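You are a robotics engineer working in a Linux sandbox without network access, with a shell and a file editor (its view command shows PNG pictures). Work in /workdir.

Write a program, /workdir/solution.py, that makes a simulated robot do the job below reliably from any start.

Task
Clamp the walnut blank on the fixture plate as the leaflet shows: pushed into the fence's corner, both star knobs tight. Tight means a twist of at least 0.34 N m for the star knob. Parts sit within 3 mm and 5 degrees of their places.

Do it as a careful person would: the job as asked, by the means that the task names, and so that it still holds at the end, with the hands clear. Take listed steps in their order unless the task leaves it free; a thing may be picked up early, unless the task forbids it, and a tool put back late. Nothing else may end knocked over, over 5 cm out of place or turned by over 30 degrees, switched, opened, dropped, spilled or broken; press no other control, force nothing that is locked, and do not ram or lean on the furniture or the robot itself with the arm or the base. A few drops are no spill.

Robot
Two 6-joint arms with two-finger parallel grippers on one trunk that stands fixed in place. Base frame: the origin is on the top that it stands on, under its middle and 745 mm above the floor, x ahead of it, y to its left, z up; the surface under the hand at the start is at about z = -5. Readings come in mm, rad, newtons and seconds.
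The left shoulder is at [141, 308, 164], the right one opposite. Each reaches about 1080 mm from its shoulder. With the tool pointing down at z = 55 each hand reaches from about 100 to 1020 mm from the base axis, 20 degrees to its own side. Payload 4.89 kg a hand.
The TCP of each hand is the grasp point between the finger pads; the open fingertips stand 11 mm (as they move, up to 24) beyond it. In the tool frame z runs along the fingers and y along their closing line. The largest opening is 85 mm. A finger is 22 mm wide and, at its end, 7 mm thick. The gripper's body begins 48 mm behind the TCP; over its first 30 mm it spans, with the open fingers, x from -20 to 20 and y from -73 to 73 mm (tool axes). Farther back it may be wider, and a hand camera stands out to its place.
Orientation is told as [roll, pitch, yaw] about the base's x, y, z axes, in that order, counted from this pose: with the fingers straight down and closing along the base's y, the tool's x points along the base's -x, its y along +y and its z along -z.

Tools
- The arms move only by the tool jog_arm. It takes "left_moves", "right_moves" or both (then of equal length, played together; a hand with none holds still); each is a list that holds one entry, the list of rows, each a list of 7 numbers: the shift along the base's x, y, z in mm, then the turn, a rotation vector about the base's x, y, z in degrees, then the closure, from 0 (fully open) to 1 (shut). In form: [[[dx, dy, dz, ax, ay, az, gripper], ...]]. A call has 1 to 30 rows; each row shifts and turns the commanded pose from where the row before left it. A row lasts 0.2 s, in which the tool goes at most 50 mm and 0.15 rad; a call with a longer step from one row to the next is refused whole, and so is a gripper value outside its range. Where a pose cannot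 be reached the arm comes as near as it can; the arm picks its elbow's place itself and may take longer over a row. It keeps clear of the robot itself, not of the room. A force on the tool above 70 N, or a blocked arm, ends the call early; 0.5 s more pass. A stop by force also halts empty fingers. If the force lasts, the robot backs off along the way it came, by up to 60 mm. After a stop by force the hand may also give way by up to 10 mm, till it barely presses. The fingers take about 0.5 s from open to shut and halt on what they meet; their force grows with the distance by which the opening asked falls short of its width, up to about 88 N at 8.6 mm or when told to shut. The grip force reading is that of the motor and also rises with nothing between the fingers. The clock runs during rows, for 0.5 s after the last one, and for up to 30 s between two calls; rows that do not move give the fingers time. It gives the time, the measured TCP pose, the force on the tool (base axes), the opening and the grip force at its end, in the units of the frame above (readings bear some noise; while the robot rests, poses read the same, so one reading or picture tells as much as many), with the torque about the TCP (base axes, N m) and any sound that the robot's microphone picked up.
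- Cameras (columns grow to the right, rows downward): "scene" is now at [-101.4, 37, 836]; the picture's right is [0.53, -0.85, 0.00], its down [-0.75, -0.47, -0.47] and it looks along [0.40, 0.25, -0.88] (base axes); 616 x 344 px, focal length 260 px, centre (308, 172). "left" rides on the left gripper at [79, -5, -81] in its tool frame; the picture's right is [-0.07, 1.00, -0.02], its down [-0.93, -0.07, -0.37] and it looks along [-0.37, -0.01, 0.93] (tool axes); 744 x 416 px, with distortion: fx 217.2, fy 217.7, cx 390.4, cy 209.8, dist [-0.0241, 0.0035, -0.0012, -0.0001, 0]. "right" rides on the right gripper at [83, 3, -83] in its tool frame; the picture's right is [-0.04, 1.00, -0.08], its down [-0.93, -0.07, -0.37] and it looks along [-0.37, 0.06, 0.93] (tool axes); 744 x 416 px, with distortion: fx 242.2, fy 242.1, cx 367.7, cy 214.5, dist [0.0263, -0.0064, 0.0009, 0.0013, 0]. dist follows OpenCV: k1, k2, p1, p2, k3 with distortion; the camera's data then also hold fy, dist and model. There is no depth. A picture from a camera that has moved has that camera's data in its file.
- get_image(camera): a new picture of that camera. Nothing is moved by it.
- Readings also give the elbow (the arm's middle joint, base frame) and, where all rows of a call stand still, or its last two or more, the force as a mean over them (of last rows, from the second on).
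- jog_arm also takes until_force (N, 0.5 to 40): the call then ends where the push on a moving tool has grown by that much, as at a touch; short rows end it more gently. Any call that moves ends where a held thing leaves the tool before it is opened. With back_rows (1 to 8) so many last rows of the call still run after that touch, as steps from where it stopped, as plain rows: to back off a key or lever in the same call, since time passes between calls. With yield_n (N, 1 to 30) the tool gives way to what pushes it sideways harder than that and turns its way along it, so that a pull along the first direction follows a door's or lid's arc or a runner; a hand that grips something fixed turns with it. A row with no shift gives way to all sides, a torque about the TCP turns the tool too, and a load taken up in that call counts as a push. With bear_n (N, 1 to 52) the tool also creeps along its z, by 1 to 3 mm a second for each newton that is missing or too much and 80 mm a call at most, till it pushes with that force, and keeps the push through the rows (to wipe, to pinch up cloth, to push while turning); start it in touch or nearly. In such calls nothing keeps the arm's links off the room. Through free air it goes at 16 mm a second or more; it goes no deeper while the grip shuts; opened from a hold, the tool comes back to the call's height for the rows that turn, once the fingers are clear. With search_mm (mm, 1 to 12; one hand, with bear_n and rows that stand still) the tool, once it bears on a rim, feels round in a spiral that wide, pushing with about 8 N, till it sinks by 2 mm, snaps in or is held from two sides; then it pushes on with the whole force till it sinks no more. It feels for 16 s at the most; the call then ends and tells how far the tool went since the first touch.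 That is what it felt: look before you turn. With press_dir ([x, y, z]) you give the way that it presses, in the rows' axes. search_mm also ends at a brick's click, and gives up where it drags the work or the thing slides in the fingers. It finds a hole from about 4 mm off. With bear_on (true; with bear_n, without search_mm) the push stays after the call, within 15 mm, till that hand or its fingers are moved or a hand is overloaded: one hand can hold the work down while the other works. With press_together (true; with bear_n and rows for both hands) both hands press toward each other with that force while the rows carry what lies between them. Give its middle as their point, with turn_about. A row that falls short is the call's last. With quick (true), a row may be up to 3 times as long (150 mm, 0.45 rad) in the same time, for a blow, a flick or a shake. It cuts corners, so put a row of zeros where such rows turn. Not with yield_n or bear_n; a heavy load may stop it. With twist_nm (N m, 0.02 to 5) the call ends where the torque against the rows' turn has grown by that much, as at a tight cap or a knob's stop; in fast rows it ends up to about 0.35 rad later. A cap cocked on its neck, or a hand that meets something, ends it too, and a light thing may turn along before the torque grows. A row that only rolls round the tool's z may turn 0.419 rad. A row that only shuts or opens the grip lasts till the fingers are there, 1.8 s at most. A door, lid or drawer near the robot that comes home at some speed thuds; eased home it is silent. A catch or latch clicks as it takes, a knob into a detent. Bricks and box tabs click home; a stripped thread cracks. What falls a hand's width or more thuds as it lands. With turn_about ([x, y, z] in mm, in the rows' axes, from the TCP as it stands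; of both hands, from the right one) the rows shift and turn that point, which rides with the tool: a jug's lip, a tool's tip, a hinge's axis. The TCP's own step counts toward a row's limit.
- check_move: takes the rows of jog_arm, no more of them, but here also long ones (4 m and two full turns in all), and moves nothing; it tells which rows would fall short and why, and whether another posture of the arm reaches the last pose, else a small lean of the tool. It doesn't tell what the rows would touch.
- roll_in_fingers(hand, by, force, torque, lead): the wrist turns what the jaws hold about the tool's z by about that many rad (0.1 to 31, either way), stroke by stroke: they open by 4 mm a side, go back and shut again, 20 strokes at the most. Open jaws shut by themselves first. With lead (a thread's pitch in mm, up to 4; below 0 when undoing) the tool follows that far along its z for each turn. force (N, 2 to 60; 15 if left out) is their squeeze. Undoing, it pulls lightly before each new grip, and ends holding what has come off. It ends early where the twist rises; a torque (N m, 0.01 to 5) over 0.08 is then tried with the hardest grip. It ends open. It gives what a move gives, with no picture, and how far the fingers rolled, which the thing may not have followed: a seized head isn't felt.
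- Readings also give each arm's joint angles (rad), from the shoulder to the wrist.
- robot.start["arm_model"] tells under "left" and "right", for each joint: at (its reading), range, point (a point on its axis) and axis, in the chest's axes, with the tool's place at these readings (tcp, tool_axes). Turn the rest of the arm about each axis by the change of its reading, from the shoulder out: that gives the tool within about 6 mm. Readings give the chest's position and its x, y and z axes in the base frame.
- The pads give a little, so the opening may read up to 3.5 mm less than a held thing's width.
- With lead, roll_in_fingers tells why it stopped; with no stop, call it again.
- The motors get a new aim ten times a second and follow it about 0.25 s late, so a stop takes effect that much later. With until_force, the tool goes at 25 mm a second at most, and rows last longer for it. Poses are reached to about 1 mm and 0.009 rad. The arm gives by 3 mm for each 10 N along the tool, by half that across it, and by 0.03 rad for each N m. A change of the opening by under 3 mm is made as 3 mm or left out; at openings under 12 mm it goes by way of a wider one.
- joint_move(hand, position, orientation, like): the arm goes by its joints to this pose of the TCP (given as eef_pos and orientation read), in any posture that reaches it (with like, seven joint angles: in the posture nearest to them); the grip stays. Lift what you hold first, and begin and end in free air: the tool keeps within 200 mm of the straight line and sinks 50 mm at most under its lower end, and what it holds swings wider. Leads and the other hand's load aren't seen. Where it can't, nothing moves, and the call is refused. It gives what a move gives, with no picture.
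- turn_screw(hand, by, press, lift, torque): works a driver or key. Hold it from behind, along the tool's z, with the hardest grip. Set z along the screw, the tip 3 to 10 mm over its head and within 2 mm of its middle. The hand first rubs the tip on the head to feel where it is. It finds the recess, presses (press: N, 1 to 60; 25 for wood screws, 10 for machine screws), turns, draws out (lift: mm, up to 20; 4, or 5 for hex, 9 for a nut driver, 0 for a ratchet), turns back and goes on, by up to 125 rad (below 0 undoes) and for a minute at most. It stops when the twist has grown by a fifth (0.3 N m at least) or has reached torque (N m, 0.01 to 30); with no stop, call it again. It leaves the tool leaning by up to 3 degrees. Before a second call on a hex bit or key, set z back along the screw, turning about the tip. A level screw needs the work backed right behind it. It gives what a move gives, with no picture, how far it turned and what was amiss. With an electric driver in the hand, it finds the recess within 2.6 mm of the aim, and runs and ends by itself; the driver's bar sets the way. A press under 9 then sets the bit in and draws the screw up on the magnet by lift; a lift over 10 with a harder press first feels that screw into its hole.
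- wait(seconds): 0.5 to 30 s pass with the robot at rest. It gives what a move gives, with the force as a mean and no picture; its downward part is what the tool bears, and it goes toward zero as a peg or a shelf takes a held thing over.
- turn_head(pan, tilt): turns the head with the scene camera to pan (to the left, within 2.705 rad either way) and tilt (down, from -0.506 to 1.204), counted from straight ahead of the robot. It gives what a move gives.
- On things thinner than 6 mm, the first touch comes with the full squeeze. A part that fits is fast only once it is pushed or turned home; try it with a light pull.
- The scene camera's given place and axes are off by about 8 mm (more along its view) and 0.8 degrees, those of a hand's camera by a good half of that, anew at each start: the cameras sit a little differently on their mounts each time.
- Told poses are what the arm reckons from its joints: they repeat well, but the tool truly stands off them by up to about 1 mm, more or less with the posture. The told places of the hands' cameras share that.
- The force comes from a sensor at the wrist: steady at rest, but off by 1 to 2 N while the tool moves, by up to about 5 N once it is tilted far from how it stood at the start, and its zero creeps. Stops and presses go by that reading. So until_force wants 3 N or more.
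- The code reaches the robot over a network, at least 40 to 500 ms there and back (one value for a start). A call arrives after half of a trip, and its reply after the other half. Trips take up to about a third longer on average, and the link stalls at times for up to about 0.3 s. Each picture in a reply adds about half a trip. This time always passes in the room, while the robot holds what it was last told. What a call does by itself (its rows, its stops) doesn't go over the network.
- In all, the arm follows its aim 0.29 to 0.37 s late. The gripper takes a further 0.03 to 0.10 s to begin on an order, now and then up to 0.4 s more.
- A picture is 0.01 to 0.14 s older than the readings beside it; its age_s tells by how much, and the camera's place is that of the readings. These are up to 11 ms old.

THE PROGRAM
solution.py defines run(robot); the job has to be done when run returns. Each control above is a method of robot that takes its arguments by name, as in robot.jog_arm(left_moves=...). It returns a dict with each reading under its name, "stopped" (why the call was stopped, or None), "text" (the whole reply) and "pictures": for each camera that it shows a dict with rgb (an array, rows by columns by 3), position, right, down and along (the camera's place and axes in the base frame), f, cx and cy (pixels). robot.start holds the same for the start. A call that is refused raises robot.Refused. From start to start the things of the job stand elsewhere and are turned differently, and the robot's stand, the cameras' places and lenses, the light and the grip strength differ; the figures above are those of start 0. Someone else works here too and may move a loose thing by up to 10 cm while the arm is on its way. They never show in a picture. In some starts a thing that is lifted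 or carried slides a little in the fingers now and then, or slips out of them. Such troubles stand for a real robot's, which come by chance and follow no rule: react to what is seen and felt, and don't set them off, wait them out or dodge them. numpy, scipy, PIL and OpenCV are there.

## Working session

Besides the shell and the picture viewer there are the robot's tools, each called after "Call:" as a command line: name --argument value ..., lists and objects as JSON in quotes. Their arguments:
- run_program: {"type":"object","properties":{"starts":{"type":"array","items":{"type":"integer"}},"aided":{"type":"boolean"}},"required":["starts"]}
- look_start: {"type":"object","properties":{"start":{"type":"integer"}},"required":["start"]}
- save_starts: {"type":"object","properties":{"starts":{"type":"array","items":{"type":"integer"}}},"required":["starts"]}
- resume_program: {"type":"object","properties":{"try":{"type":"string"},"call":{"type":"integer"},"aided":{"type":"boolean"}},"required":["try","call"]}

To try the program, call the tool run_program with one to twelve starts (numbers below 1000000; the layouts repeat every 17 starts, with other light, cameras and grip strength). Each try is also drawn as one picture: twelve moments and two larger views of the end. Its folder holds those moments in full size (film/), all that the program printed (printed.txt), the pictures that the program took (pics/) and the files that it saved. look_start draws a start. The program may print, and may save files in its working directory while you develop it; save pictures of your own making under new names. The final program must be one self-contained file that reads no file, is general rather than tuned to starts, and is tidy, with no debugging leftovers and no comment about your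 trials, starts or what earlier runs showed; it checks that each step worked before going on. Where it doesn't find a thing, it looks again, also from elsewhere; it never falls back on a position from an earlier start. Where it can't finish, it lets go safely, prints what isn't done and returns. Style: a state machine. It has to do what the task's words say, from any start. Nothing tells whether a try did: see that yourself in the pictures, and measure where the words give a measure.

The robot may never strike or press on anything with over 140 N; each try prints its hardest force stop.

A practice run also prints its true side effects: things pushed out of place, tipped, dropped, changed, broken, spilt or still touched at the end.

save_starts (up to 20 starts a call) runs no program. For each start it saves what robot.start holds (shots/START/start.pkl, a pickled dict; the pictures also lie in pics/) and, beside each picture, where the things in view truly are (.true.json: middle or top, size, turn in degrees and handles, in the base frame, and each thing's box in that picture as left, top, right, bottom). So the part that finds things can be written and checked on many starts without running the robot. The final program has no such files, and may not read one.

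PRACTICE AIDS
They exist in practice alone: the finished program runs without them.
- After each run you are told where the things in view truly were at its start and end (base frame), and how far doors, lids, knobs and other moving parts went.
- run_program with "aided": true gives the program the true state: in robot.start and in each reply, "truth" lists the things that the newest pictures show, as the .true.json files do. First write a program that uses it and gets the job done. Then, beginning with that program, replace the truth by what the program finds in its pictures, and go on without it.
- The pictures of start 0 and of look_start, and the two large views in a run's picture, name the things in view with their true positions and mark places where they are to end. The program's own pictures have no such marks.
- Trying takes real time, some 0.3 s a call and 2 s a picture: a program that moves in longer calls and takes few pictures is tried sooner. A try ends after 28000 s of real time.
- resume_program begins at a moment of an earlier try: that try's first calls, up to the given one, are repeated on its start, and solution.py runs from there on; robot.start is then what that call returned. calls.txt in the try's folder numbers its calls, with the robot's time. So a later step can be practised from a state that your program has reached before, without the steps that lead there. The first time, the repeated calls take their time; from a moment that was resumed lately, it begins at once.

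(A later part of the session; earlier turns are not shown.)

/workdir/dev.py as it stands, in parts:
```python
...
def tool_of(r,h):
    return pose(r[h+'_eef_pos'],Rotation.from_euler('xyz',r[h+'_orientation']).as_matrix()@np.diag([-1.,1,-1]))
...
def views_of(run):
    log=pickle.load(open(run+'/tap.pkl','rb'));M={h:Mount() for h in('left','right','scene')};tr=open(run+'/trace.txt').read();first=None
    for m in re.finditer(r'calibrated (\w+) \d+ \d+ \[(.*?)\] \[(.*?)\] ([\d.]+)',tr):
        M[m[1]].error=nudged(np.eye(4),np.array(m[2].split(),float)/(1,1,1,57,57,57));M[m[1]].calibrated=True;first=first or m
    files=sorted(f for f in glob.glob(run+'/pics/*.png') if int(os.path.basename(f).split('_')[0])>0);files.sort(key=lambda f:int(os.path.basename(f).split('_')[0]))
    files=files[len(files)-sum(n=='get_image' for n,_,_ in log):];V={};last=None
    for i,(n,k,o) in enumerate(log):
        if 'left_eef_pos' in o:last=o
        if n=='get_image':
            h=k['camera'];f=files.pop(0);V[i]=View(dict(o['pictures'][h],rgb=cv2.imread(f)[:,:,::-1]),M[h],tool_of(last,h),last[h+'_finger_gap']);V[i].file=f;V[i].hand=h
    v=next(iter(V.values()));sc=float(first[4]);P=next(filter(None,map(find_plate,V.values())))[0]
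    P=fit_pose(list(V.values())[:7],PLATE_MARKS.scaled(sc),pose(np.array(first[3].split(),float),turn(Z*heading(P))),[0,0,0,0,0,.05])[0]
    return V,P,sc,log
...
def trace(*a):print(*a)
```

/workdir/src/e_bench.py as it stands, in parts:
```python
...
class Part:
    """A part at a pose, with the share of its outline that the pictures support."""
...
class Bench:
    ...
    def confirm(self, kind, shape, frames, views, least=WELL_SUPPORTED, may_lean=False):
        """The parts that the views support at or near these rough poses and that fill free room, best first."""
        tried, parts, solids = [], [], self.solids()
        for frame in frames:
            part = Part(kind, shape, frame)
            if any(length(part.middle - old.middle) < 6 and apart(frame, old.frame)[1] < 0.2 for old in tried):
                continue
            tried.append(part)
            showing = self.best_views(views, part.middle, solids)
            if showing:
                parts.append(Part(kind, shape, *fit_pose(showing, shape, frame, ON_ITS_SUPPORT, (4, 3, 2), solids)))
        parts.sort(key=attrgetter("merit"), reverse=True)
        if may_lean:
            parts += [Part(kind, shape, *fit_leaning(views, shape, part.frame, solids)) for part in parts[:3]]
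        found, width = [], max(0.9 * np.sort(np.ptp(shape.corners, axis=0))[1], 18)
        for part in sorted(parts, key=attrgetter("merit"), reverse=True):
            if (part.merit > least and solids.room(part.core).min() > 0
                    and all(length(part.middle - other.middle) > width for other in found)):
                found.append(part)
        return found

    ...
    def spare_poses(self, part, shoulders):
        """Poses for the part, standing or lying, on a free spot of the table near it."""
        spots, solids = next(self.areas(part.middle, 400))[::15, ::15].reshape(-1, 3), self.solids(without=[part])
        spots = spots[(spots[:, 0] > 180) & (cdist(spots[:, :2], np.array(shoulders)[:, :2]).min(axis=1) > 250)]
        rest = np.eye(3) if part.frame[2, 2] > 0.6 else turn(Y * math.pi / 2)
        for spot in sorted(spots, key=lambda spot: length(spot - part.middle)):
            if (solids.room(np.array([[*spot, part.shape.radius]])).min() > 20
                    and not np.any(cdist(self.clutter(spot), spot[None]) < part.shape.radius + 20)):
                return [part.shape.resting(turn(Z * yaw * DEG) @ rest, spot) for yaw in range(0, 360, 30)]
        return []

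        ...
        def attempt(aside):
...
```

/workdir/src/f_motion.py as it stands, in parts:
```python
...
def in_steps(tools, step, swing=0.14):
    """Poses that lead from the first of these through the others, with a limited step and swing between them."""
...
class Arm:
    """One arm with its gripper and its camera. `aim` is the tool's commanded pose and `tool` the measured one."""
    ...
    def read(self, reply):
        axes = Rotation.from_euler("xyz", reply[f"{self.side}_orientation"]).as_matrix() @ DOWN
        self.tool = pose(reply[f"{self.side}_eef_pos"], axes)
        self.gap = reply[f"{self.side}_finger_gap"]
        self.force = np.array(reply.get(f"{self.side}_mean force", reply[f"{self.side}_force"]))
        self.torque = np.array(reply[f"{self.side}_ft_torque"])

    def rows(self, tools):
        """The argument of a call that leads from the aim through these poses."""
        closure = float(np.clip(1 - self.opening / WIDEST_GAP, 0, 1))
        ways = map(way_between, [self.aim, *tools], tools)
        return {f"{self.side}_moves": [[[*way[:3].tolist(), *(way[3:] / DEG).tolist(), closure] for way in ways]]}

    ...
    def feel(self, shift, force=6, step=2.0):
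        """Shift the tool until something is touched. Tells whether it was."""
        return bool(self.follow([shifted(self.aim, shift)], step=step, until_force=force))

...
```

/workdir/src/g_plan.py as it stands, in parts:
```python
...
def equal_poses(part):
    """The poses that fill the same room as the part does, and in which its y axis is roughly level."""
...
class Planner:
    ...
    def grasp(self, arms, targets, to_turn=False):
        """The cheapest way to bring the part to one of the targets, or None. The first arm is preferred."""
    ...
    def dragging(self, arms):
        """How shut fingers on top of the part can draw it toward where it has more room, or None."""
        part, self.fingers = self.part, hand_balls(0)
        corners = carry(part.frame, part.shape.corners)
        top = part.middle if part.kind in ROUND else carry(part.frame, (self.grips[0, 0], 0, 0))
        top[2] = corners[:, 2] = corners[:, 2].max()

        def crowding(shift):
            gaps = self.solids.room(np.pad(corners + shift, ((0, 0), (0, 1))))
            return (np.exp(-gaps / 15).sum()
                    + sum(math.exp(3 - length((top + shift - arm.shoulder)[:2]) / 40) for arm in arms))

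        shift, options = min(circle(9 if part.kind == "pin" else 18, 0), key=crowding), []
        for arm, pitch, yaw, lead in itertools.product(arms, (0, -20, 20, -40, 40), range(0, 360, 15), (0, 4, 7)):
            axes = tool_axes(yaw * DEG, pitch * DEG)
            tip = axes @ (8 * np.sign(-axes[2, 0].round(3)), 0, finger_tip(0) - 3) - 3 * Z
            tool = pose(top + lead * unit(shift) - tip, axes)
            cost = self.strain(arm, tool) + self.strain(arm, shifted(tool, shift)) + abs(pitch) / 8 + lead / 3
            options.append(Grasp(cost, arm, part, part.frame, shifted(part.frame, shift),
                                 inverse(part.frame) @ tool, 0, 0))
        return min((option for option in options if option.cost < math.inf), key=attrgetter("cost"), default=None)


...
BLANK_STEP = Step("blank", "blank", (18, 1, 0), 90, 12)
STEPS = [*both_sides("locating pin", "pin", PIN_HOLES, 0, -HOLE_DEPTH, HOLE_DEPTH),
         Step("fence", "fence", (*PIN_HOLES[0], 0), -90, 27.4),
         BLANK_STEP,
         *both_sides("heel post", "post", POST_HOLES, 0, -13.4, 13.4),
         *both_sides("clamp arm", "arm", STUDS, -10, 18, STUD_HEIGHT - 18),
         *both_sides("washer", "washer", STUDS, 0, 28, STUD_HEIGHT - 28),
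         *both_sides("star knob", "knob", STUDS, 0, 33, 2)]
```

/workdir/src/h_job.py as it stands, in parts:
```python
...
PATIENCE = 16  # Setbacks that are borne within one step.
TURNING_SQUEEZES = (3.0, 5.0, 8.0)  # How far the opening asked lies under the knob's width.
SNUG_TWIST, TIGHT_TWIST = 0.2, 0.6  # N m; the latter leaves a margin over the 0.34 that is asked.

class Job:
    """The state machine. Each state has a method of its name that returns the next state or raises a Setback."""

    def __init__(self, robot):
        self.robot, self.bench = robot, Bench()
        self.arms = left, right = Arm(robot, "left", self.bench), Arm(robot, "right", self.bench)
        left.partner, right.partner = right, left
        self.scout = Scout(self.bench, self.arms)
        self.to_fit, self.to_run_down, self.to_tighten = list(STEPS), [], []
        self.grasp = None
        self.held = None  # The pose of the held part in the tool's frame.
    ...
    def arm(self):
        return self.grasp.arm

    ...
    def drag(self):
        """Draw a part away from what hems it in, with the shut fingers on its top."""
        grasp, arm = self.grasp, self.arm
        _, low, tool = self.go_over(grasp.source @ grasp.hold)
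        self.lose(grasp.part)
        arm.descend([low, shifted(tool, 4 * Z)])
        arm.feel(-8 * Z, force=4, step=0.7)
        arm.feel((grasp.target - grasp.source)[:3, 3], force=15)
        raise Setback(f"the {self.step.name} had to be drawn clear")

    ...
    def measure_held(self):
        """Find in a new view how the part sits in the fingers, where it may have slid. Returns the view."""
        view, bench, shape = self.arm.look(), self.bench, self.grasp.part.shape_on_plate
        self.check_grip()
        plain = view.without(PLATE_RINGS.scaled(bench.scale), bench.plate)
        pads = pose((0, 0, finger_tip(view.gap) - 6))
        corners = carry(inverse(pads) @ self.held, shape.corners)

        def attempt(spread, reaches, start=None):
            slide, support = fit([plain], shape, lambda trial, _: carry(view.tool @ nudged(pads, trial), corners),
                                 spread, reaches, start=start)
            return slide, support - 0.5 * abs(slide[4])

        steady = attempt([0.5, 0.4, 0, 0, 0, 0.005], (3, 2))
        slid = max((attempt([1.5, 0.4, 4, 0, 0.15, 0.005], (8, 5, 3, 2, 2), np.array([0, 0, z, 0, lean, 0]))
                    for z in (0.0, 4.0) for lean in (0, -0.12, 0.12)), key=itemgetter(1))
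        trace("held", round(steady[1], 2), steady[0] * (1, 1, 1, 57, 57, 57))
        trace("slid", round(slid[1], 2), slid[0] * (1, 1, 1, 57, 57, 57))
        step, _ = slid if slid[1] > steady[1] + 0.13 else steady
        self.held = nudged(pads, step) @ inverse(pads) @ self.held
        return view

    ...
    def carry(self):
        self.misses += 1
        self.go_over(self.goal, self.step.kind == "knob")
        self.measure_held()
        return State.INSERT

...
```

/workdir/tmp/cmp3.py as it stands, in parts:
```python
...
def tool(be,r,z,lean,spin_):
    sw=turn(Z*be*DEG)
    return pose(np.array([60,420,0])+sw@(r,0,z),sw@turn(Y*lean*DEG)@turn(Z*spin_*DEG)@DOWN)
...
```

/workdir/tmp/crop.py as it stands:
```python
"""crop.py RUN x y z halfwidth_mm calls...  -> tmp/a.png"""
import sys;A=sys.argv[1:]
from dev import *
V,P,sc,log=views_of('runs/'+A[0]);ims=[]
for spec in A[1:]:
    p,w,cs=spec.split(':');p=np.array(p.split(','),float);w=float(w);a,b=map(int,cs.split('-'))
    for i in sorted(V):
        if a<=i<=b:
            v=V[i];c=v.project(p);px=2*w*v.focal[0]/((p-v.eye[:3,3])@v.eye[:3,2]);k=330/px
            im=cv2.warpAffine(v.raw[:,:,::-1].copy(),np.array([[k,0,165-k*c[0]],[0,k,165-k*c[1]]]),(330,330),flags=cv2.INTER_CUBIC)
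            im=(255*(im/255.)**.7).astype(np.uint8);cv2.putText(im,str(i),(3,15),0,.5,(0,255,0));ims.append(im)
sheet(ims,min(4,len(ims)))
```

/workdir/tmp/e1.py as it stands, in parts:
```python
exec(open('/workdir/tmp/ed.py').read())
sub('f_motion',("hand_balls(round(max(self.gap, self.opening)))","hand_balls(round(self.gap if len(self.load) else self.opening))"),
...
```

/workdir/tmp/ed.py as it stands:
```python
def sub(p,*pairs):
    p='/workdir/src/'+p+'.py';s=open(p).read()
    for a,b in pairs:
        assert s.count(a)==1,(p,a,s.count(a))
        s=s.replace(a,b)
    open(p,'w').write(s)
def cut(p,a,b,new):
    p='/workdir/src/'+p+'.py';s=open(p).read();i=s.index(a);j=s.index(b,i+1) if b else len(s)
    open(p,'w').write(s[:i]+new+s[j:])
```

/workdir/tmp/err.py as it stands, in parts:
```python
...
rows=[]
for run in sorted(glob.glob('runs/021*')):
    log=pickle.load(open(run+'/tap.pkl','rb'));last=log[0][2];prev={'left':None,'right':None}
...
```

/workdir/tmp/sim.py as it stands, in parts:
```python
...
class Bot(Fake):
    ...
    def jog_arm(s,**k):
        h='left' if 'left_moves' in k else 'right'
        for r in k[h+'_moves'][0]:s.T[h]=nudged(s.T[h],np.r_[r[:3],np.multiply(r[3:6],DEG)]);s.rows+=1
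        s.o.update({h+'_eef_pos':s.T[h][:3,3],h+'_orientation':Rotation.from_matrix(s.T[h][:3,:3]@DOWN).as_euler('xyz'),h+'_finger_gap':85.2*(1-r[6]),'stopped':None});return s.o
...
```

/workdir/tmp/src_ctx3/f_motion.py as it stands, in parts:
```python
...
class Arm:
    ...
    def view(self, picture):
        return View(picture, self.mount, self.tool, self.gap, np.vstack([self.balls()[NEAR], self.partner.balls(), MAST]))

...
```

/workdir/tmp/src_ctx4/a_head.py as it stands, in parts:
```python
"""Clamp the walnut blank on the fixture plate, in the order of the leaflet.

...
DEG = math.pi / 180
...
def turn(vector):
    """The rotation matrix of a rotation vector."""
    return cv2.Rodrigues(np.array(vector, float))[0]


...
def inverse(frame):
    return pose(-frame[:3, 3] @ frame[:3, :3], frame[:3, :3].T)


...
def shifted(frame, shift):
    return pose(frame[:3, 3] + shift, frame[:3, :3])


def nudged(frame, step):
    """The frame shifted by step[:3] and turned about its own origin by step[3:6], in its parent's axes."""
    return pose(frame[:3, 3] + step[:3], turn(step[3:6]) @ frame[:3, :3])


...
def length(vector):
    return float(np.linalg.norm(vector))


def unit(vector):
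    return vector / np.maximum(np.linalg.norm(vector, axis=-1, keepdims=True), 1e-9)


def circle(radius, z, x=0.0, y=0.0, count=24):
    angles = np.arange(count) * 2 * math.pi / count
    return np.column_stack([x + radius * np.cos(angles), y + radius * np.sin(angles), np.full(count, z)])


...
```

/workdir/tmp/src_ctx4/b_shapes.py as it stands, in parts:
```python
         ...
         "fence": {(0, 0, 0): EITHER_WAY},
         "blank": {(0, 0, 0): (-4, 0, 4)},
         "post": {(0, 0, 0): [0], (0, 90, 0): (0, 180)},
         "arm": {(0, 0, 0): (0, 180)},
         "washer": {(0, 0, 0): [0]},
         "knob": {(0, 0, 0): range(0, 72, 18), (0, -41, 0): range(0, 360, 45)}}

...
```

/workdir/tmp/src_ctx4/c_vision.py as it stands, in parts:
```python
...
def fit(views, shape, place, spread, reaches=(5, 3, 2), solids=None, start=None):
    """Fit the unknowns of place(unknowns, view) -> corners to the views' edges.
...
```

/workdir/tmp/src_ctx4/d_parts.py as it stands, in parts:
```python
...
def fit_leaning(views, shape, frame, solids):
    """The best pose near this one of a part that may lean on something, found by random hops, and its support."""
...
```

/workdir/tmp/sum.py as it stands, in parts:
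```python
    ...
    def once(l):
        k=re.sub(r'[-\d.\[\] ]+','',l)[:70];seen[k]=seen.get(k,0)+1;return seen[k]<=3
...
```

View /workdir/tmp/a.png

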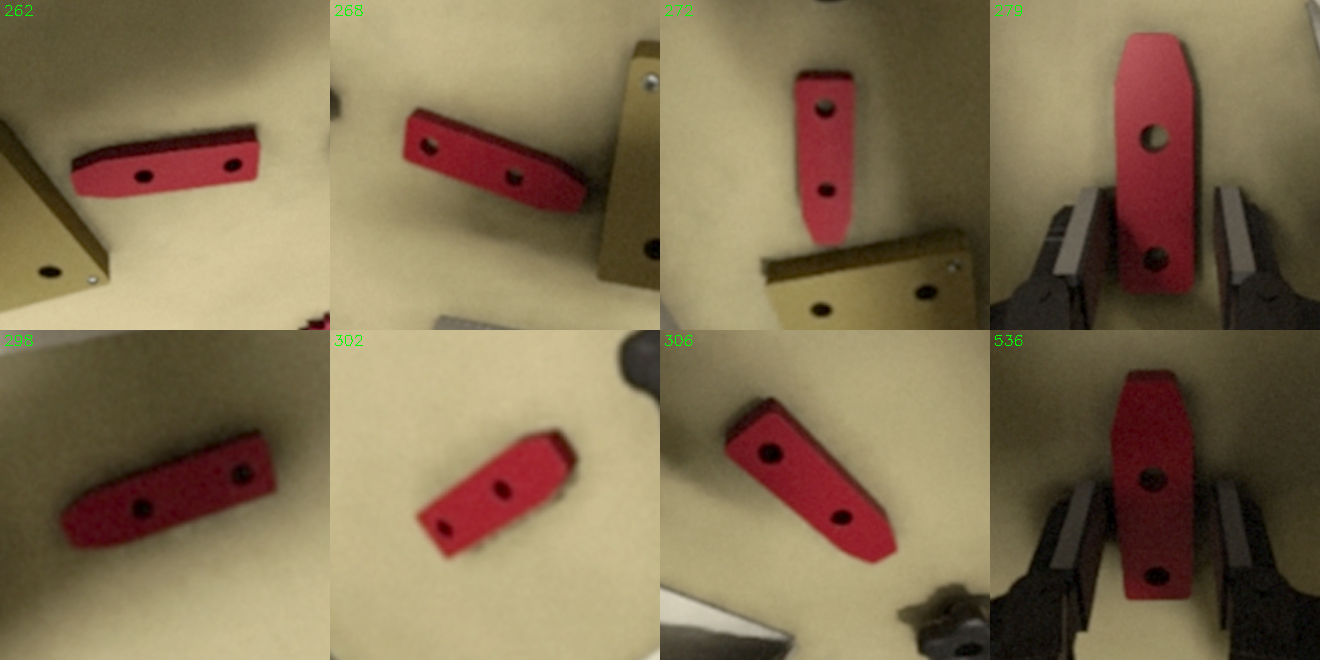

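```bash
cd /workdir && cat > tmp/heldtruth.py <<'EOF'
from dev import *
NM={'pin':'locating pin','fence':'corner fence','blank':'walnut blank','post':'heel post','arm':'clamp arm','washer':'thick washer','knob':'star knob'}
for run in sorted(glob.glob('runs/021*')):
    log=pickle.load(open(run+'/tap.pkl','rb'));kind=None;base=None
    for l in open(run+'/trace.txt'):
        w=l.split()
        if w[1]=='--' and len(w)>3:kind=w[-1]
        if w[1]=='sight':sight=int(w[0][1:-1])
        if w[1]=='closed':
            i=int(w[0][1:-1]);h='left' if 'left_moves' in log[i][1] else 'right';T=tool_of(log[i][2],h)
            tr=log[sight][2]['truth'];tr=tr['things'] if isinstance(tr,dict) else tr
            c=[carry(inverse(T),t['centre']) for t in tr if t['name']==NM[kind]];base=min(c,key=length) if c else None
        if w[1]=='held':held=l
        if w[1]=='slid':
            i=int(w[0][1:-1]);T=tool_of(log[i-1][2],h);tr=log[i][2]['truth'];tr=tr['things'] if isinstance(tr,dict) else tr
            c=[(carry(inverse(T),t['centre']),t) for t in tr if t['name']==NM[kind]]
            if not c or base is None:continue
            now,t=min(c,key=lambda x:length(x[0]));d=now-base;base=now
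            if abs(d[[0,2]]).max()>1.3 or float(w[2])>float(held.split()[2])+.13:print(run[9:],i,kind,'true',d.round(1),'tilt',t['tilt'],'| held',held.split()[2],re.sub(' +',' ',l[l.index('slid'):].strip()))
print(t)
EOF
./py tmp/heldtruth.py | cut -c1-330; grep -A1 -h "^\[[0-9]*\] held" runs/023*/trace.txt >/dev/null; for r in runs/023*; do awk '/-- /{k=$NF} /\] (held|slid)/&&k=="knob"{gsub(/[\[\]]/," ");printf "%s %s(%.1f %.1f) ",substr($2,1,1),$3,$4,$6}END{print ""}' $r/trace.txt; done
```

```text
start1 125 pin true [-1.3  0.4  0.5] tilt 0 | held 0.63 slid 0.63 [-0.06 -0.03 0.84 0. 0.67 -0. ]
start1 169 blank true [ 0.4 -0.7  3.2] tilt 0 | held 0.58 slid 0.98 [-0.09 -0.43 3.56 0. -0.24 -0.12]
start1 412 knob true [-4.4 -0.1  0.7] tilt 0 | held 0.34 slid 0.9 [-1.44 0.08 -2.37 0. 0.78 0.01]
start1 504 knob true [-8.4  0.7 -0.1] tilt 0 | held 0.25 slid 0.69 [-3.2 -0.12 -0.26 0. 12.15 -0.02]
start1 507 knob true [ 1.   0.5 -0.1] tilt 12 | held 0.64 slid 0.86 [ -0.24 0.29 -1.39 0. -10.98 0.06]
start13 111 pin true [-0.1 -1.   1.1] tilt 0 | held 0.5 slid 0.66 [-0.54 -0.19 0.16 0. -7.87 0. ]
start13 120 pin true [ 0.5  0.4 -1.6] tilt 15 | held 0.19 slid 0.81 [ 0.13 0.07 -1.27 0. 15.55 -0. ]
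start13 164 fence true [1.  0.5 6.1] tilt 0 | held 0.44 slid 0.97 [ 1.2 0.06 5.94 0. -0.16 0.07]
start13 480 knob true [ 5.8  0.4 -0.5] tilt 0 | held 0.24 slid 0.95 [ 6.19 0.54 0. 0. 0.12 -0.01]
start15 237 post true [-2.8 -1.5  0.5] tilt 0 | held 0.88 slid 0.89 [-1.77 0.01 0.74 0. -0.34 -0.06]
start15 261 arm true [1.2 0.1 1.9] tilt 2 | held 0.66 slid 0.9 [ 0.21 -0.16 1.9 0. 1.58 -0.16]
start15 386 knob true [ 5.3  0.2 -0.9] tilt 1 | held 0.23 slid 0.87 [ 5.13 0.16 -0.51 0. 2.21 0.02]
start2 375 knob true [-0.5 -0.4  0. ] tilt 0 | held 0.75 slid 0.9 [ 1.98 -0.3 -2.33 0. 0.81 0.01]
start3 458 knob true [-1.3  0.2 -0.1] tilt 0 | held 0.93 slid 0.93 [-1.35 0.05 1.2 0. -0.79 0.16]
{'name': 'star knob', 'centre': [212.0, 352.0, 73.0], 'size': [49.0, 50.0, 24.0], 'yaw': 105.0, 'tilt': 1, 'foot_top_z': [60.0, 85.0], 'handles': [[212.0, 350.0, 79.0]]}
h 0.87(0.1 0.0) s 0.89(2.1 -1.9) h 0.88(-0.2 0.0) s 0.89(0.4 -0.6) h 0.21(-0.6 0.0) s 0.86(-2.8 -2.2) h 0.8(-0.1 0.0) s 0.87(-2.4 2.1) h 0.88(0.2 0.0) s 0.9(-0.4 0.7) h 0.75(0.0 0.0) s 0.88(-2.0 2.0) 
h 0.86(0.4 0.0) s 0.92(1.8 -1.3) h 0.89(-0.1 0.0) s 0.91(1.4 -1.4) h 0.95(0.7 0.0) s 0.95(0.3 0.4) h 0.92(0.0 0.0) s 0.91(-0.3 0.4) 
h 0.9(0.9 0.0) s 0.89(1.0 0.0) h 0.92(-0.4 0.0) s 0.91(-0.3 -0.1) h 0.73(-0.3 0.0) s 0.89(1.9 -1.8) h 0.9(0.2 0.0) s 0.89(0.5 -0.2) h 0.57(0.2 0.0) s 0.89(1.2 -0.2) h 0.91(-0.2 0.0) s 0.92(0.4 -0.7) 
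h 0.89(0.8 0.0) s 0.89(1.1 -0.3) h 0.87(-0.4 0.0) s 0.84(-0.6 0.2) h 0.84(0.0 0.0) s 0.88(0.1 0.3) h 0.87(-0.2 0.0) s 0.91(-0.5 0.8) 
h 0.96(0.4 0.0) s 0.95(0.7 -0.3) h 0.95(0.1 0.0) s 0.95(0.4 -0.3) h 0.86(-0.1 0.0) s 0.85(-0.1 0.0) h 0.9(-0.3 0.0) s 0.91(-0.3 0.2) 
h 0.87(0.1 0.0) s 0.91(1.0 -0.9) h 0.85(0.1 0.0) s 0.88(1.5 -1.3) h 0.18(0.4 0.0) s 0.91(3.6 -0.0) h 0.94(0.2 0.0) s 0.94(0.3 0.0) 
h 0.94(0.5 0.0) s 0.95(0.6 -0.1) h 0.91(-0.3 0.0) s 0.9(-0.6 0.2) h 0.83(-0.0 0.0) s 0.93(-2.0 1.8) h 0.82(-0.5 0.0) s 0.92(-2.2 1.6) 
h 0.83(0.3 0.0) s 0.93(1.7 -1.4) h 0.89(-0.6 0.0) s 0.89(0.8 -1.5) h 0.9(0.4 0.0) s 0.92(1.4 -1.1) h 0.89(0.3 0.0) s 0.91(0.4 -0.1) 
h 0.88(0.6 0.0) s 0.95(1.4 -0.7) h 0.91(-0.1 0.0) s 0.94(0.3 -0.5) h 0.9(0.5 0.0) s 0.92(0.7 -0.2) h 0.91(0.3 0.0) s 0.91(0.0 0.4) 
h 0.87(0.7 0.0) s 0.88(1.9 -1.1) h 0.9(-0.1 0.0) s 0.92(0.8 -0.8) h 0.86(-0.2 0.0) s 0.93(1.4 -1.5) h 0.9(0.2 0.0) s 0.93(1.5 -1.4) 
```

```bash
cd /workdir && python3 - <<'EOF'
import json,glob,pickle
seen=set()
for f in glob.glob('shots/*/pics/*.true.json'):
    J=json.load(open(f));J=J['things'] if isinstance(J,dict) else J
    for t in J:
        if t.get('tilt',0)>5:seen.add((int(f.split('/')[1]),t['name'],t['tilt']))
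print(sorted(seen))
for s,d in pickle.load(open('tmp/layouts.pkl','rb')).items():
    x=[(t['name'],t['tilt']) for t in d['T'] if t.get('tilt',0)>5]
    if x:print(s,x)
EOF
python3 - <<'EOF'
exec(open('/workdir/tmp/ed.py').read())
sub('e_bench',("""            parts += [Part(kind, shape, *fit_leaning(views, shape, part.frame, solids)) for part in parts[:3]]
""","""            for frame, support in [fit_leaning(views, shape, part.frame, solids) for part in parts[:3]]:
                sunk = max(0.0, self.table - carry(frame, shape.corners)[:, 2].min())
                parts.append(Part(kind, shape, shifted(frame, sunk * Z), support - 0.1 - sunk / 30))
"""),
("else turn(Y * math.pi / 2)","""else turn(Y * (-80 if part.kind == "knob" else 90) * DEG)"""))
sub('b_shapes',('''"blank": {(0, 0, 0): (-4, 0, 4)},''','''"blank": {(0, 0, 0): (-4, 0, 4), (90, 0, 0): (-4, 0, 4)},'''),
('''"arm": {(0, 0, 0): (0, 180)},''','''"arm": {(0, 0, 0): (0, 180), (90, 0, 0): (0, 180)},'''),
('''(0, -41, 0): range(0, 360, 45)}}''','''(0, -41, 0): range(0, 360, 45), (0, 180, 0): range(0, 72, 18)}}'''))
cut('h_job','        def attempt(spread, reaches, start=None):','        self.held = nudged(pads, step)','''        def attempt(doubt, spread, start):
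            slide, support = fit([plain], shape, lambda trial, _: carry(view.tool @ nudged(pads, trial), corners),
                                 spread, (8, 5, 3, 2, 2) if doubt else (3, 2), start=np.array(start, float))
            return slide, support - doubt - 0.3 * abs(slide[4])

        attempts = [attempt(*slide) for slide in SLIDES]
        trace("held", round(attempts[0][1], 2), attempts[0][0] * (1, 1, 1, 57, 57, 57))
        step, best = max(attempts, key=itemgetter(1))
        trace("slid", round(best + 0.14 * (best > attempts[0][1]), 2), step * (1, 1, 1, 57, 57, 57))
''')
sub('h_job',("TURNING_SQUEEZES = (3.0, 5.0, 8.0)","TURNING_SQUEEZES = (4.0, 6.0, 8.5)"),
("""

class Job:""","""
# How a part may have moved in the fingers, each way with the doubt against it, its spread and a first guess.
SLIDES = [(0.0, [0.5, 0.4, 0, 0, 0, 0.005], [0, 0, 0, 0, 0, 0]),
          *((0.08, [4, 0.4, 0, 0, 0, 0.005], [x, 0, 0, 0, 0, 0]) for x in (-5, 0, 5)),
          *((0.08, [0.5, 0.4, 4, 0, 0, 0.005], [0, 0, z, 0, 0, 0]) for z in (0, 5)),
          *((0.17, [1.5, 0.4, 4, 0, 0.15, 0.005], [0, 0, z, 0, lean, 0]) for z in (0, 4) for lean in (0, -0.12, 0.12))]


class Job:"""),
("""        arm.feel((grasp.target - grasp.source)[:3, 3], force=15)
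""","""        arm.follow([shifted(arm.aim, (grasp.target - grasp.source)[:3, 3])], step=1.5, bear_n=8)
"""))
sub('g_plan',("""        shift, options = min(circle(9 if part.kind == "pin" else 18, 0), key=crowding), []
""","""        shifts = circle(9 if part.kind == "pin" else 18, 0)
        if not equal_poses(part):
            shifts = shifts[np.abs(unit(shifts) @ part.frame[:3, 0]) < 0.2]
        shift, options = min(shifts, key=crowding), []
"""),
('''"""How shut fingers on top of the part can draw it toward where it has more room, or None."""''',
 '''"""How shut fingers on top of the part can draw it toward more room, or tip it off its edge; or None."""'''))
EOF
cat > tmp/drops.py <<'EOF'


DROP_KINDS=('pin','fence','blank','post','arm','washer','knob')
def run(robot):
    job=Job(robot);done=set();rng=np.random.default_rng(int(robot.start['pictures']['scene']['rgb'].sum()));plain=Arm.follow;count=[None]
    def follow(arm,tools,step=42.0,swing=0.14,**o):
        if len(arm.load) and job.to_fit and job.step not in done and not job.aside and job.step.kind in DROP_KINDS:
            if count[0] is None:count[0]=int(rng.choice([rng.integers(5,9),rng.integers(8,22)]))
            P=in_steps([arm.aim,*tools],step,swing)
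            if o or count[0]<len(P):
                j=0 if o else min(count[0],27);P=P[:j+3];count[0]=None;done.add(job.step)
                k=arm.rows(P)
                for r in k[arm.side+'_moves'][0][j:]:r[6]=max(0,r[6]-18/85)
                arm.read(robot.jog_arm(**k));arm.aim=arm.tool;plain(arm,[arm.aim]*2)
                trace('NOTE test drop',arm.tool[:3,3])
                return 'test drop'
            count[0]-=len(P)
        return plain(arm,tools,step,swing,**o)
    Arm.follow=follow
    job.run()
EOF
./build tmp/drops.py
```

```text
[(15, 'heel post', 90), (32, 'heel post', 90), (49, 'heel post', 90), (66, 'heel post', 90)]
15 [('heel post', 90)]
```

Call:
run_program --starts '[34,38,42,46]' --aided true

```text
start 34: the program ran to its end; ended at 1674 s after 951 calls; force stops 0; side effects: none; picture: runs/024_start34/film.png
truly, at the start (base frame, mm): corner fence middle [498.0, 606.0, 0.0], turned -106.0 degrees; walnut blank middle [401.0, 698.0, 3.0], turned 83.0 degrees; locating pin middle [484.0, 181.0, 14.0], turned 125.0 degrees; clamp arm middle [431.0, 203.0, -1.0], turned -38.0 degrees; thick washer middle [526.0, 414.0, 5.0], turned 168.0 degrees; locating pin middle [499.0, 64.0, 14.0], turned 31.0 degrees; heel post middle [489.0, 253.0, 15.0], turned -160.0 degrees; clamp arm middle [431.0, 112.0, -1.0], turned 66.0 degrees; thick washer middle [509.0, 336.0, 5.0], turned 168.0 degrees; star knob middle [328.0, 50.0, 6.0], turned 145.0 degrees; star knob middle [193.0, 361.0, 6.0], turned -165.0 degrees; red gear middle [310.0, -41.0, 12.0], turned 148.0 degrees; short spacer middle [371.0, -121.0, -2.0], turned 153.0 degrees; tall spacer middle [289.0, -121.0, 5.0], turned -164.0 degrees; yellow gear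 middle [205.0, -63.0, 12.0], turned -143.0 degrees; short spacer middle [404.0, -155.0, -2.0], turned -149.0 degrees
truly, at the end (base frame, mm): 
PICK: the left arm was held up: test drop
RECOVER: the left locating pin slipped out
INSERT: the left locating pin doesn't go home
CARRY: the left arm was held up: test drop
RECOVER: the right locating pin slipped out
CARRY: the left arm was held up: test drop
RECOVER: the fence slipped out
PICK: the left arm was held up: test drop
RECOVER: the blank slipped out
CARRY: the left arm was held up: test drop
RECOVER: the left heel post slipped out
PICK: the left arm was held up: test drop
RECOVER: the right heel post slipped out
PICK: the left arm was held up: test drop
RECOVER: the left clamp arm slipped out
CARRY: the left arm was held up: test drop
RECOVER: the right clamp arm slipped out
CARRY: the left arm was held up: test drop
RECOVER: the left washer slipped out
PICK: the left arm was held up: test drop
CARRY: the left arm was held up: test drop
RECOVER: the left star knob slipped out
PICK: the right arm was held up: test drop
RECOVER: the right star knob slipped out
The right star knob is tight at 1.53 N m.
TIGHTEN: the pads slip on the left star knob
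The left star knob is tight at 0.85 N m.

start 38: the program ran to its end; ended at 1905 s after 1092 calls; force stops 0; side effects: none; picture: runs/024_start38/film.png
truly, at the start (base frame, mm): corner fence middle [445.0, 438.0, -3.0], turned -88.0 degrees; walnut blank middle [359.0, 605.0, 0.0], turned -91.0 degrees; heel post middle [490.0, 70.0, 12.0], turned 136.0 degrees; clamp arm middle [423.0, 10.0, -4.0], turned -167.0 degrees; thick washer middle [471.0, 269.0, 2.0], turned 176.0 degrees; locating pin middle [150.0, -75.0, 11.0], turned 78.0 degrees; heel post middle [203.0, 95.0, 12.0], turned 125.0 degrees; clamp arm middle [472.0, -54.0, -4.0], turned -28.0 degrees; thick washer middle [466.0, 189.0, 2.0], turned 176.0 degrees; star knob middle [137.0, 184.0, 3.0], turned 141.0 degrees; star knob middle [330.0, 60.0, 3.0], turned 1.0 degrees; red gear middle [312.0, -170.0, 8.0], turned -141.0 degrees; fixture leaflet middle [639.0, 263.0, 130.0], turned -95.0 degrees; short spacer middle [398.0, -250.0, -4.0], turned 119.0 degrees; tall spacer middle [336.0, -284.0, 2.0], turned 176.0 degrees; short spacer middle [391.0, -336.0, -4.0], turned 171.0 degrees
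truly, at the end (base frame, mm): corner fence middle [351.0, 256.0, 16.0], turned -94.0 degrees; walnut blank middle [331.0, 241.0, 19.0], turned 86.0 degrees; locating pin middle [377.0, 330.0, 16.0], turned 101.0 degrees; heel post middle [262.0, 300.0, 19.0], turned 103.0 degrees; clamp arm middle [290.0, 299.0, 32.0], turned 87.0 degrees; locating pin middle [366.0, 181.0, 16.0], turned 71.0 degrees; heel post middle [254.0, 189.0, 19.0], turned -26.0 degrees; clamp arm middle [282.0, 187.0, 32.0], turned -94.0 degrees; thick washer middle [299.0, 298.0, 38.0], turned -89.0 degrees; star knob middle [301.0, 297.0, 52.0], turned -22.0 degrees; star knob middle [290.0, 186.0, 52.0], turned 178.0 degrees; yellow gear middle [198.0, -267.0, 7.0], turned -170.0 degrees; fixture leaflet middle [639.0, 263.0, 130.0], turned -95.0 degrees
CARRY: the left arm was held up: test drop
RECOVER: the left locating pin slipped out
DRAG: the right locating pin had to be drawn clear
RECHECK: the right locating pin isn't seen in its place
DRAG: the right locating pin had to be drawn clear
CARRY: the right arm was held up: test drop
RECOVER: the right locating pin slipped out
PICK: the left arm was held up: test drop
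RECOVER: the fence slipped out
PICK: the left arm was held up: test drop
RECOVER: the blank slipped out
PICK: the left arm was held up: test drop
RECOVER: the left heel post slipped out
PICK: the left arm was held up: test drop
RECOVER: the right heel post slipped out
PICK: the right arm was held up: test drop
RECOVER: the left clamp arm slipped out
PICK: the right arm was held up: test drop
RECOVER: the right clamp arm slipped out
PICK: the left arm was held up: test drop
RECOVER: the left washer slipped out
CARRY: the left arm was held up: test drop
RECOVER: the right washer slipped out
PICK: the left arm was held up: test drop
RECOVER: the left star knob slipped out
PICK: the left arm was held up: test drop
RECOVER: the right star knob slipped out
TIGHTEN: the pads slip on the right star knob
The right star knob is tight at 0.65 N m.
The left star knob is tight at 0.77 N m.

start 42: the program ran to its end; ended at 3008 s after 1408 calls; force stops 0; side effects: none; picture: runs/024_start42/film.png
truly, at the start (base frame, mm): corner fence middle [424.0, 353.0, -1.0], turned -87.0 degrees; walnut blank middle [142.0, 239.0, 2.0], turned 36.0 degrees; locating pin middle [406.0, -351.0, 13.0], turned -58.0 degrees; heel post middle [225.0, 34.0, 14.0], turned 41.0 degrees; clamp arm middle [364.0, -304.0, -2.0], turned 138.0 degrees; thick washer middle [502.0, 75.0, 4.0], turned 175.0 degrees; locating pin middle [542.0, -243.0, 13.0], turned -2.0 degrees; heel post middle [139.0, -284.0, 14.0], turned -116.0 degrees; clamp arm middle [86.0, -177.0, -2.0], turned 149.0 degrees; thick washer middle [495.0, -4.0, 4.0], turned 175.0 degrees; star knob middle [207.0, -119.0, 5.0], turned 26.0 degrees; star knob middle [362.0, -210.0, 5.0], turned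 -38.0 degrees; fixture leaflet middle [643.0, 32.0, 135.0], turned -95.0 degrees
truly, at the end (base frame, mm): corner fence middle [383.0, 65.0, 18.0], turned -95.0 degrees; walnut blank middle [362.0, 49.0, 21.0], turned 85.0 degrees; locating pin middle [396.0, -13.0, 18.0], turned -50.0 degrees; heel post middle [292.0, 111.0, 21.0], turned 40.0 degrees; clamp arm middle [310.0, -5.0, 34.0], turned -95.0 degrees; thick washer middle [330.0, 108.0, 41.0], turned 175.0 degrees; locating pin middle [410.0, 140.0, 18.0], turned -50.0 degrees; heel post middle [281.0, -3.0, 21.0], turned -169.0 degrees; clamp arm middle [321.0, 109.0, 34.0], turned -95.0 degrees; thick washer middle [320.0, -7.0, 41.0], turned 174.0 degrees; star knob middle [265.0, -106.0, 5.0], turned -79.0 degrees; star knob middle [329.0, 107.0, 56.0], turned -107.0 degrees; yellow gear middle [249.0, -445.0, 8.0], turned -163.0 degrees; red gear middle [366.0, -389.0, 8.0], turned 135.0 degrees; green gear middle [273.0, -545.0, 9.0], turned -81.0 degrees; tall spacer middle [353.0, -527.0, 2.0], turned 175.0 degrees
CARRY: the right arm was held up: test drop
RECOVER: the left locating pin slipped out
CARRY: the left arm was held up: test drop
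RECOVER: the right locating pin slipped out
CARRY: the right arm was held up: test drop
RECOVER: the fence slipped out
CARRY: the right arm was held up: test drop
RECOVER: the blank slipped out
INSERT: the right arm was held up: test drop
RECOVER: the left heel post slipped out
RECHECK: the left heel post isn't seen in its place
PICK: the left arm was held up: test drop
RECOVER: the right heel post slipped out
INSERT: the right heel post doesn't go home
INSERT: the right heel post doesn't go home
INSERT: the right heel post doesn't go home
SET_ASIDE: the right heel post had to be set aside
CARRY: the left arm was held up: test drop
RECOVER: the left clamp arm slipped out
PICK: the left arm was held up: test drop
RECOVER: the right clamp arm slipped out
INSERT: the left arm was held up: test drop
RECOVER: the left washer slipped out
PICK: the left arm was held up: test drop
RECOVER: the right washer slipped out
PICK: the left arm was held up: test drop
RECOVER: the left star knob slipped out
DRAG: the right star knob had to be drawn clear
DRAG: the right star knob had to be drawn clear
DRAG: the right star knob had to be drawn clear
DRAG: the right star knob had to be drawn clear
DRAG: the right star knob had to be drawn clear
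DRAG: the right star knob had to be drawn clear
DRAG: the right star knob had to be drawn clear
DRAG: the right star knob had to be drawn clear
DRAG: the right star knob had to be drawn clear
DRAG: the right star knob had to be drawn clear
DRAG: the right star knob had to be drawn clear
DRAG: the right star knob had to be drawn clear
DRAG: the right star knob had to be drawn clear
LOOK_FOR: the right star knob isn't found
Not done: the right star knob isn't fitted.
Not done: the left star knob isn't tight.

start 46: the program ran to its end; ended at 1526 s after 1040 calls; force stops 0; side effects: none; picture: runs/024_start46/film.png
truly, at the start (base frame, mm): corner fence middle [320.0, 755.0, 2.0], turned 13.0 degrees; walnut blank middle [508.0, 667.0, 4.0], turned 109.0 degrees; locating pin middle [408.0, 272.0, 16.0], turned -175.0 degrees; heel post middle [484.0, 113.0, 17.0], turned 100.0 degrees; clamp arm middle [429.0, 95.0, 1.0], turned 1.0 degrees; thick washer middle [532.0, 451.0, 6.0], turned 170.0 degrees; locating pin middle [379.0, 231.0, 16.0], turned 53.0 degrees; heel post middle [226.0, 574.0, 17.0], turned -85.0 degrees; clamp arm middle [322.0, 112.0, 1.0], turned 25.0 degrees; thick washer middle [519.0, 372.0, 6.0], turned 170.0 degrees; star knob middle [485.0, 300.0, 8.0], turned -102.0 degrees; star knob middle [226.0, 409.0, 8.0], turned -3.0 degrees; red gear middle [413.0, 3.0, 12.0], turned 137.0 degrees; short spacer middle [461.0, -96.0, 0.0], turned 147.0 degrees; yellow gear middle [290.0, 20.0, 11.0], turned 173.0 degrees; tall spacer middle [333.0, -79.0, 7.0], turned -176.0 degrees
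truly, at the end (base frame, mm): corner fence middle [412.0, 450.0, 20.0], turned -100.0 degrees; walnut blank middle [390.0, 436.0, 23.0], turned 80.0 degrees; locating pin middle [445.0, 522.0, 20.0], turned -145.0 degrees; clamp arm middle [336.0, 386.0, 36.0], turned -99.0 degrees; thick washer middle [363.0, 496.0, 44.0], turned 68.0 degrees; locating pin middle [419.0, 372.0, 20.0], turned -41.0 degrees; heel post middle [326.0, 503.0, 23.0], turned -96.0 degrees; clamp arm middle [355.0, 499.0, 36.0], turned 80.0 degrees; thick washer middle [549.0, 364.0, -2.0], turned -31.0 degrees; star knob middle [485.0, 300.0, 8.0], turned -102.0 degrees; fixture leaflet middle [677.0, 449.0, 121.0], turned -102.0 degrees; green gear middle [217.0, -128.0, 13.0], turned -122.0 degrees; white gear middle [220.0, -268.0, 6.0], turned -174.0 degrees; tall spacer middle [312.0, -188.0, 7.0], turned 149.0 degrees; tall spacer middle [336.0, -137.0, 7.0], turned 170.0 degrees; tall spacer middle [333.0, -79.0, 7.0], turned -176.0 degrees
PICK: the left arm was held up: test drop
RECOVER: the left locating pin slipped out
PICK: the left arm was held up: test drop
RECOVER: the right locating pin slipped out
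CARRY: the left arm was held up: test drop
RECOVER: the fence slipped out
CARRY: the left arm was held up: test drop
RECOVER: the blank slipped out
RECHECK: the blank isn't seen in its place
RECHECK: the blank isn't seen in its place
PICK: the left arm was held up: test drop
RECOVER: the left heel post slipped out
CARRY: the left arm was held up: test drop
RECOVER: the right heel post slipped out
CARRY: the left arm was held up: test drop
RECOVER: the left clamp arm slipped out
CARRY: the left arm was held up: test drop
RECOVER: the right clamp arm slipped out
CARRY: the left arm was held up: test drop
RECOVER: the left washer slipped out
RECHECK: the left washer isn't seen in its place
PICK: the left arm was held up: test drop
RECOVER: the right washer slipped out
PLAN: there is no room to take the right washer
PLAN: there is no room to take the right washer
PLAN: there is no room to take the right washer
PLAN: there is no room to take the right washer
PLAN: there is no room to take the right washer
PLAN: there is no room to take the right washer
PLAN: there is no room to take the right washer
PLAN: there is no room to take the right washer
PLAN: there is no room to take the right washer
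PLAN: there is no room to take the right washer
PLAN: there is no room to take the right washer
PLAN: there is no room to take the right washer
PLAN: there is no room to take the right washer
PLAN: there is no room to take the right washer
Not done: the right washer isn't fitted.
Not done: the left star knob isn't fitted.
Not done: the right star knob isn't fitted.
```

```bash
cd /workdir
f(){ grep -E "examine|grasp|SETBACK|SEARCHED|closed|slid|held |lower|TWISTS|stroke|check" runs/024_start$1/trace.txt | awk -v a=$2 -v b=$3 '{n=substr($1,2)+0} n>=a&&n<=b' | sed 's/  */ /g' | cut -c1-150; }
grep -n "PLAN right star knob" runs/024_start42/trace.txt | head -1; grep "examine knob" runs/024_start42/trace.txt | sed 's/  */ /g' | cut -c1-120; grep "examine washer" runs/024_start46/trace.txt | sed 's/  */ /g' | cut -c1-120 | head -5; grep -E "TWISTS|stroke" runs/024_start34/trace.txt | tail -14| sed 's/  */ /g' | cut -c1-170
```

```text
510:[894] -- PLAN right star knob
[799] examine knob [ 244.35 -126.94 23.25] 3 [ 261.51 -100.09 5.09] 0.68 180
[922] examine knob [ 263.33 -102.31 5.09] 3 [ 263.04 -105.49 6.55] 0.67 178
[952] examine knob [ 262.73 -102.43 5.09] 3 [ 263.53 -104.91 5.09] 0.69 180
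[980] examine knob [ 268.49 -103.55 5.09] 3 [ 262.13 -104.64 5.09] 0.59 180
[1008] examine knob [ 262.11 -103.25 5.09] 3 [ 261.9 -104.8 5.09] 0.66 180
[1038] examine knob [ 266.99 -104.36 5.09] 3 [ 261.33 -105.25 6.31] 0.67 178
[1066] examine knob [ 264.98 -105.27 5.09] 3 [ 262.09 -104.82 5.09] 0.68 180
[1094] examine knob [ 261.68 -102.83 5.09] 3 [ 263.66 -105.65 5.09] 0.64 180
[1124] examine knob [ 268.77 -105.27 5.09] 3 [ 262.32 -104.54 5.09] 0.67 180
[1156] examine knob [ 263.25 -103.26 5.09] 3 [ 262.67 -102.88 5.09] 0.66 180
[1188] examine knob [ 264.27 -101.45 5.09] 3 [ 264.16 -106.25 5.09] 0.69 180
[1219] examine knob [ 265.74 -103.19 5.09] 3 [ 263.05 -105.09 5.09] 0.66 180
[1251] examine knob [ 264.65 -101.99 5.09] 3 [ 263.83 -104.94 5.09] 0.72 180
[1279] examine knob [ 267.64 -104.17 5.09] 3
[1303] examine knob [ 138.14 -337.37 5.09] 3
[1320] examine knob [ 361.5 -379.43 5.09] 3
[1338] examine knob [ 142.79 -405.35 5.09] 3
[1358] examine knob [-117.33 -266.5 5.09] 3
[1377] examine knob [ -22.07 -471.18 5.09] 2
[727] examine washer [406.85 494.63 34.26] 3 [407.22 494.76 34.26] 0.88 0
[779] examine washer [537.15 370.31 6.21] 3 [549. 364.61 -1.79] 0.78 0
[796] examine washer [549.1 364.99 -1.79] 3 [549. 364.68 -1.79] 0.83 0
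[817] examine washer [549.08 364.77 -1.79] 3 [549.13 364.64 -1.79] 0.86 0
[840] examine washer [548.93 363.87 -1.79] 3 [549.21 364.82 -1.79] 0.87 0
[749] stroke None -0.11 [ 0.6 -0.1 -4. ] [0. 0.09 0. ] 0.9
[755] stroke None -0.11 [ 3.4 1.3 -0.3] [ 0.02 -0.05 0.01] 0.1
[761] stroke None -0.11 [-2. 3.6 0.9] [0.03 0.17 0.03] -0.8
[766] stroke e is now the measured one -0.11 [1.9 0.7 0.1] [-0.01 0.33 -0.24] -1.2
[847] stroke None -0.11 [ 7. -1.1 0.1] [ 0.48 0.76 -0.05] 5.1
[853] stroke None -0.11 [ 5.5 3.9 -3. ] [ 0.36 0.78 -0.04] 4.2
[859] stroke None -0.11 [-3. 5.3 -0.3] [-0.07 -0.12 -0.01] 3.4
[865] stroke None -0.11 [-6.8 -4.9 3.6] [-0.22 0.42 0. ] 2.5
[871] stroke None -0.11 [ 0.5 1. -3.1] [-0.06 0.04 0.02] 1.6
[877] stroke None -0.11 [-3.1 -0.9 -2.3] [-0.15 0.04 0.01] 0.7
[882] stroke e is now the measured one -0.11 [ 0.3 0.5 -0.7] [-0.05 0.1 -0.26] 0.4
[898] TWISTS 0.39 -0.02 0.27 0.31 0.3 0.28 1.53 1.84 1.79
[924] TWISTS -0.51 -0.02 0.18 0.25 0.24 0.21 0.35 0.32 0.34 0.33 0.47 0.45 0.38 0.54 0.52 0.45 0.41 0.31 0.81
[938] TWISTS -0.51 -0.01 0.81 0.75 0.85 0.92 0.99
```

```bash
cd /workdir && python3 - <<'EOF'
import pickle,numpy as np
log=pickle.load(open('runs/024_start34/tap.pkl','rb'))
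for i in range(886,903):
    n,k,o=log[i]
    if n=='jog_arm':
        h='left' if 'left_moves' in k else 'right';print(i,h,o[h+'_eef_pos'],np.round(np.array(o[h+'_orientation'])*57.3,1),o[h+'_force'],o[h+'_ft_torque'],o[h+'_finger_gap'],o[h+'_gripper_force'])
for i in range(880,len(log)):
    n,k,o=log[i]
    if n=='get_image':
        tr=o['truth'];tr=tr['things'] if isinstance(tr,dict) else tr
        print(i,[(t['centre'],t['yaw']) for t in tr if t['name']=='star knob'])
log=pickle.load(open('runs/024_start42/tap.pkl','rb'))
for i in(799,922,1279):
    tr=log[i][2]['truth'];tr=tr['things'] if isinstance(tr,dict) else tr
    print(i,[(t['centre'],t['yaw'],t['tilt']) for t in tr if t['name']=='star knob'])
EOF
./py tmp/crop.py 024_start42 263,-103,5:45:789-799 263,-103,5:45:1268-1279; cp tmp/a.png tmp/b.png; ./py tmp/crop.py 024_start46 549,364,-2:50:786-796; ./py -c "
import cv2,numpy as np
a,b=cv2.imread('tmp/a.png'),cv2.imread('tmp/b.png');b[330:,660:]=a[:,:660];cv2.imwrite('tmp/a.png',b)"
```

```text
887 left [335.6, 357.6, 108.0] [  0.   -0.2 141.4] [1.1, 1.1, 0.1] [-0.15, 0.18, -0.02] 57.7 0.1
890 left [335.1, 357.2, 73.7] [  0.   -0.2 139.6] [1.2, 0.3, -0.1] [-0.06, 0.16, -0.02] 57.7 0.1
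891 left [335.0, 357.1, 74.0] [  0.   -0.2 139.6] [0.9, 0.0, 0.8] [0.02, 0.15, -0.05] 47.1 31.0
892 left [335.0, 357.2, 74.0] [ 1.000e-01 -1.000e-01  1.368e+02] [1.6, -0.4, 0.4] [0.16, 0.25, 0.25] 47.1 30.6
893 left [335.0, 357.3, 74.0] [ 1.000e-01 -2.000e-01  1.341e+02] [0.7, 0.3, 1.2] [-0.09, 0.08, 0.29] 47.1 30.5
894 left [335.0, 357.3, 73.9] [ 1.000e-01 -2.000e-01  1.313e+02] [0.9, -0.2, 0.1] [0.04, 0.13, 0.28] 47.1 31.2
895 left [335.0, 357.4, 73.9] [ 1.000e-01 -1.000e-01  1.283e+02] [1.1, -0.8, 1.6] [0.12, 0.25, 0.26] 47.1 30.3
896 left [334.8, 357.6, 73.9] [ 0.000e+00 -1.000e-01  1.275e+02] [1.3, -0.7, 0.3] [-0.08, 0.27, 1.51] 47.1 31.0
897 left [334.2, 358.4, 73.6] [-2.000e-01  1.000e-01  1.247e+02] [0.5, 0.5, 1.0] [-0.01, 0.0, 1.82] 47.7 33.3
898 left [334.7, 358.4, 73.3] [ -0.2   0.2 121.4] [3.2, -0.8, 0.1] [-0.15, 0.1, 1.77] 48.0 35.3
899 left [333.8, 357.9, 73.3] [ -0.2   0.2 118.3] [1.1, 0.1, 0.4] [-0.01, 0.16, -0.02] 58.3 0.1
901 left [334.2, 358.2, 108.7] [ -0.2   0.2 118.3] [1.0, 0.4, -0.2] [-0.06, 0.14, -0.04] 58.3 0.1
889 []
905 []
931 []
945 []
949 []
799 []
922 []
1279 [([265.0, -106.0, 5.0], -79.0, 180), ([329.0, 107.0, 56.0], -107.0, 0)]
```

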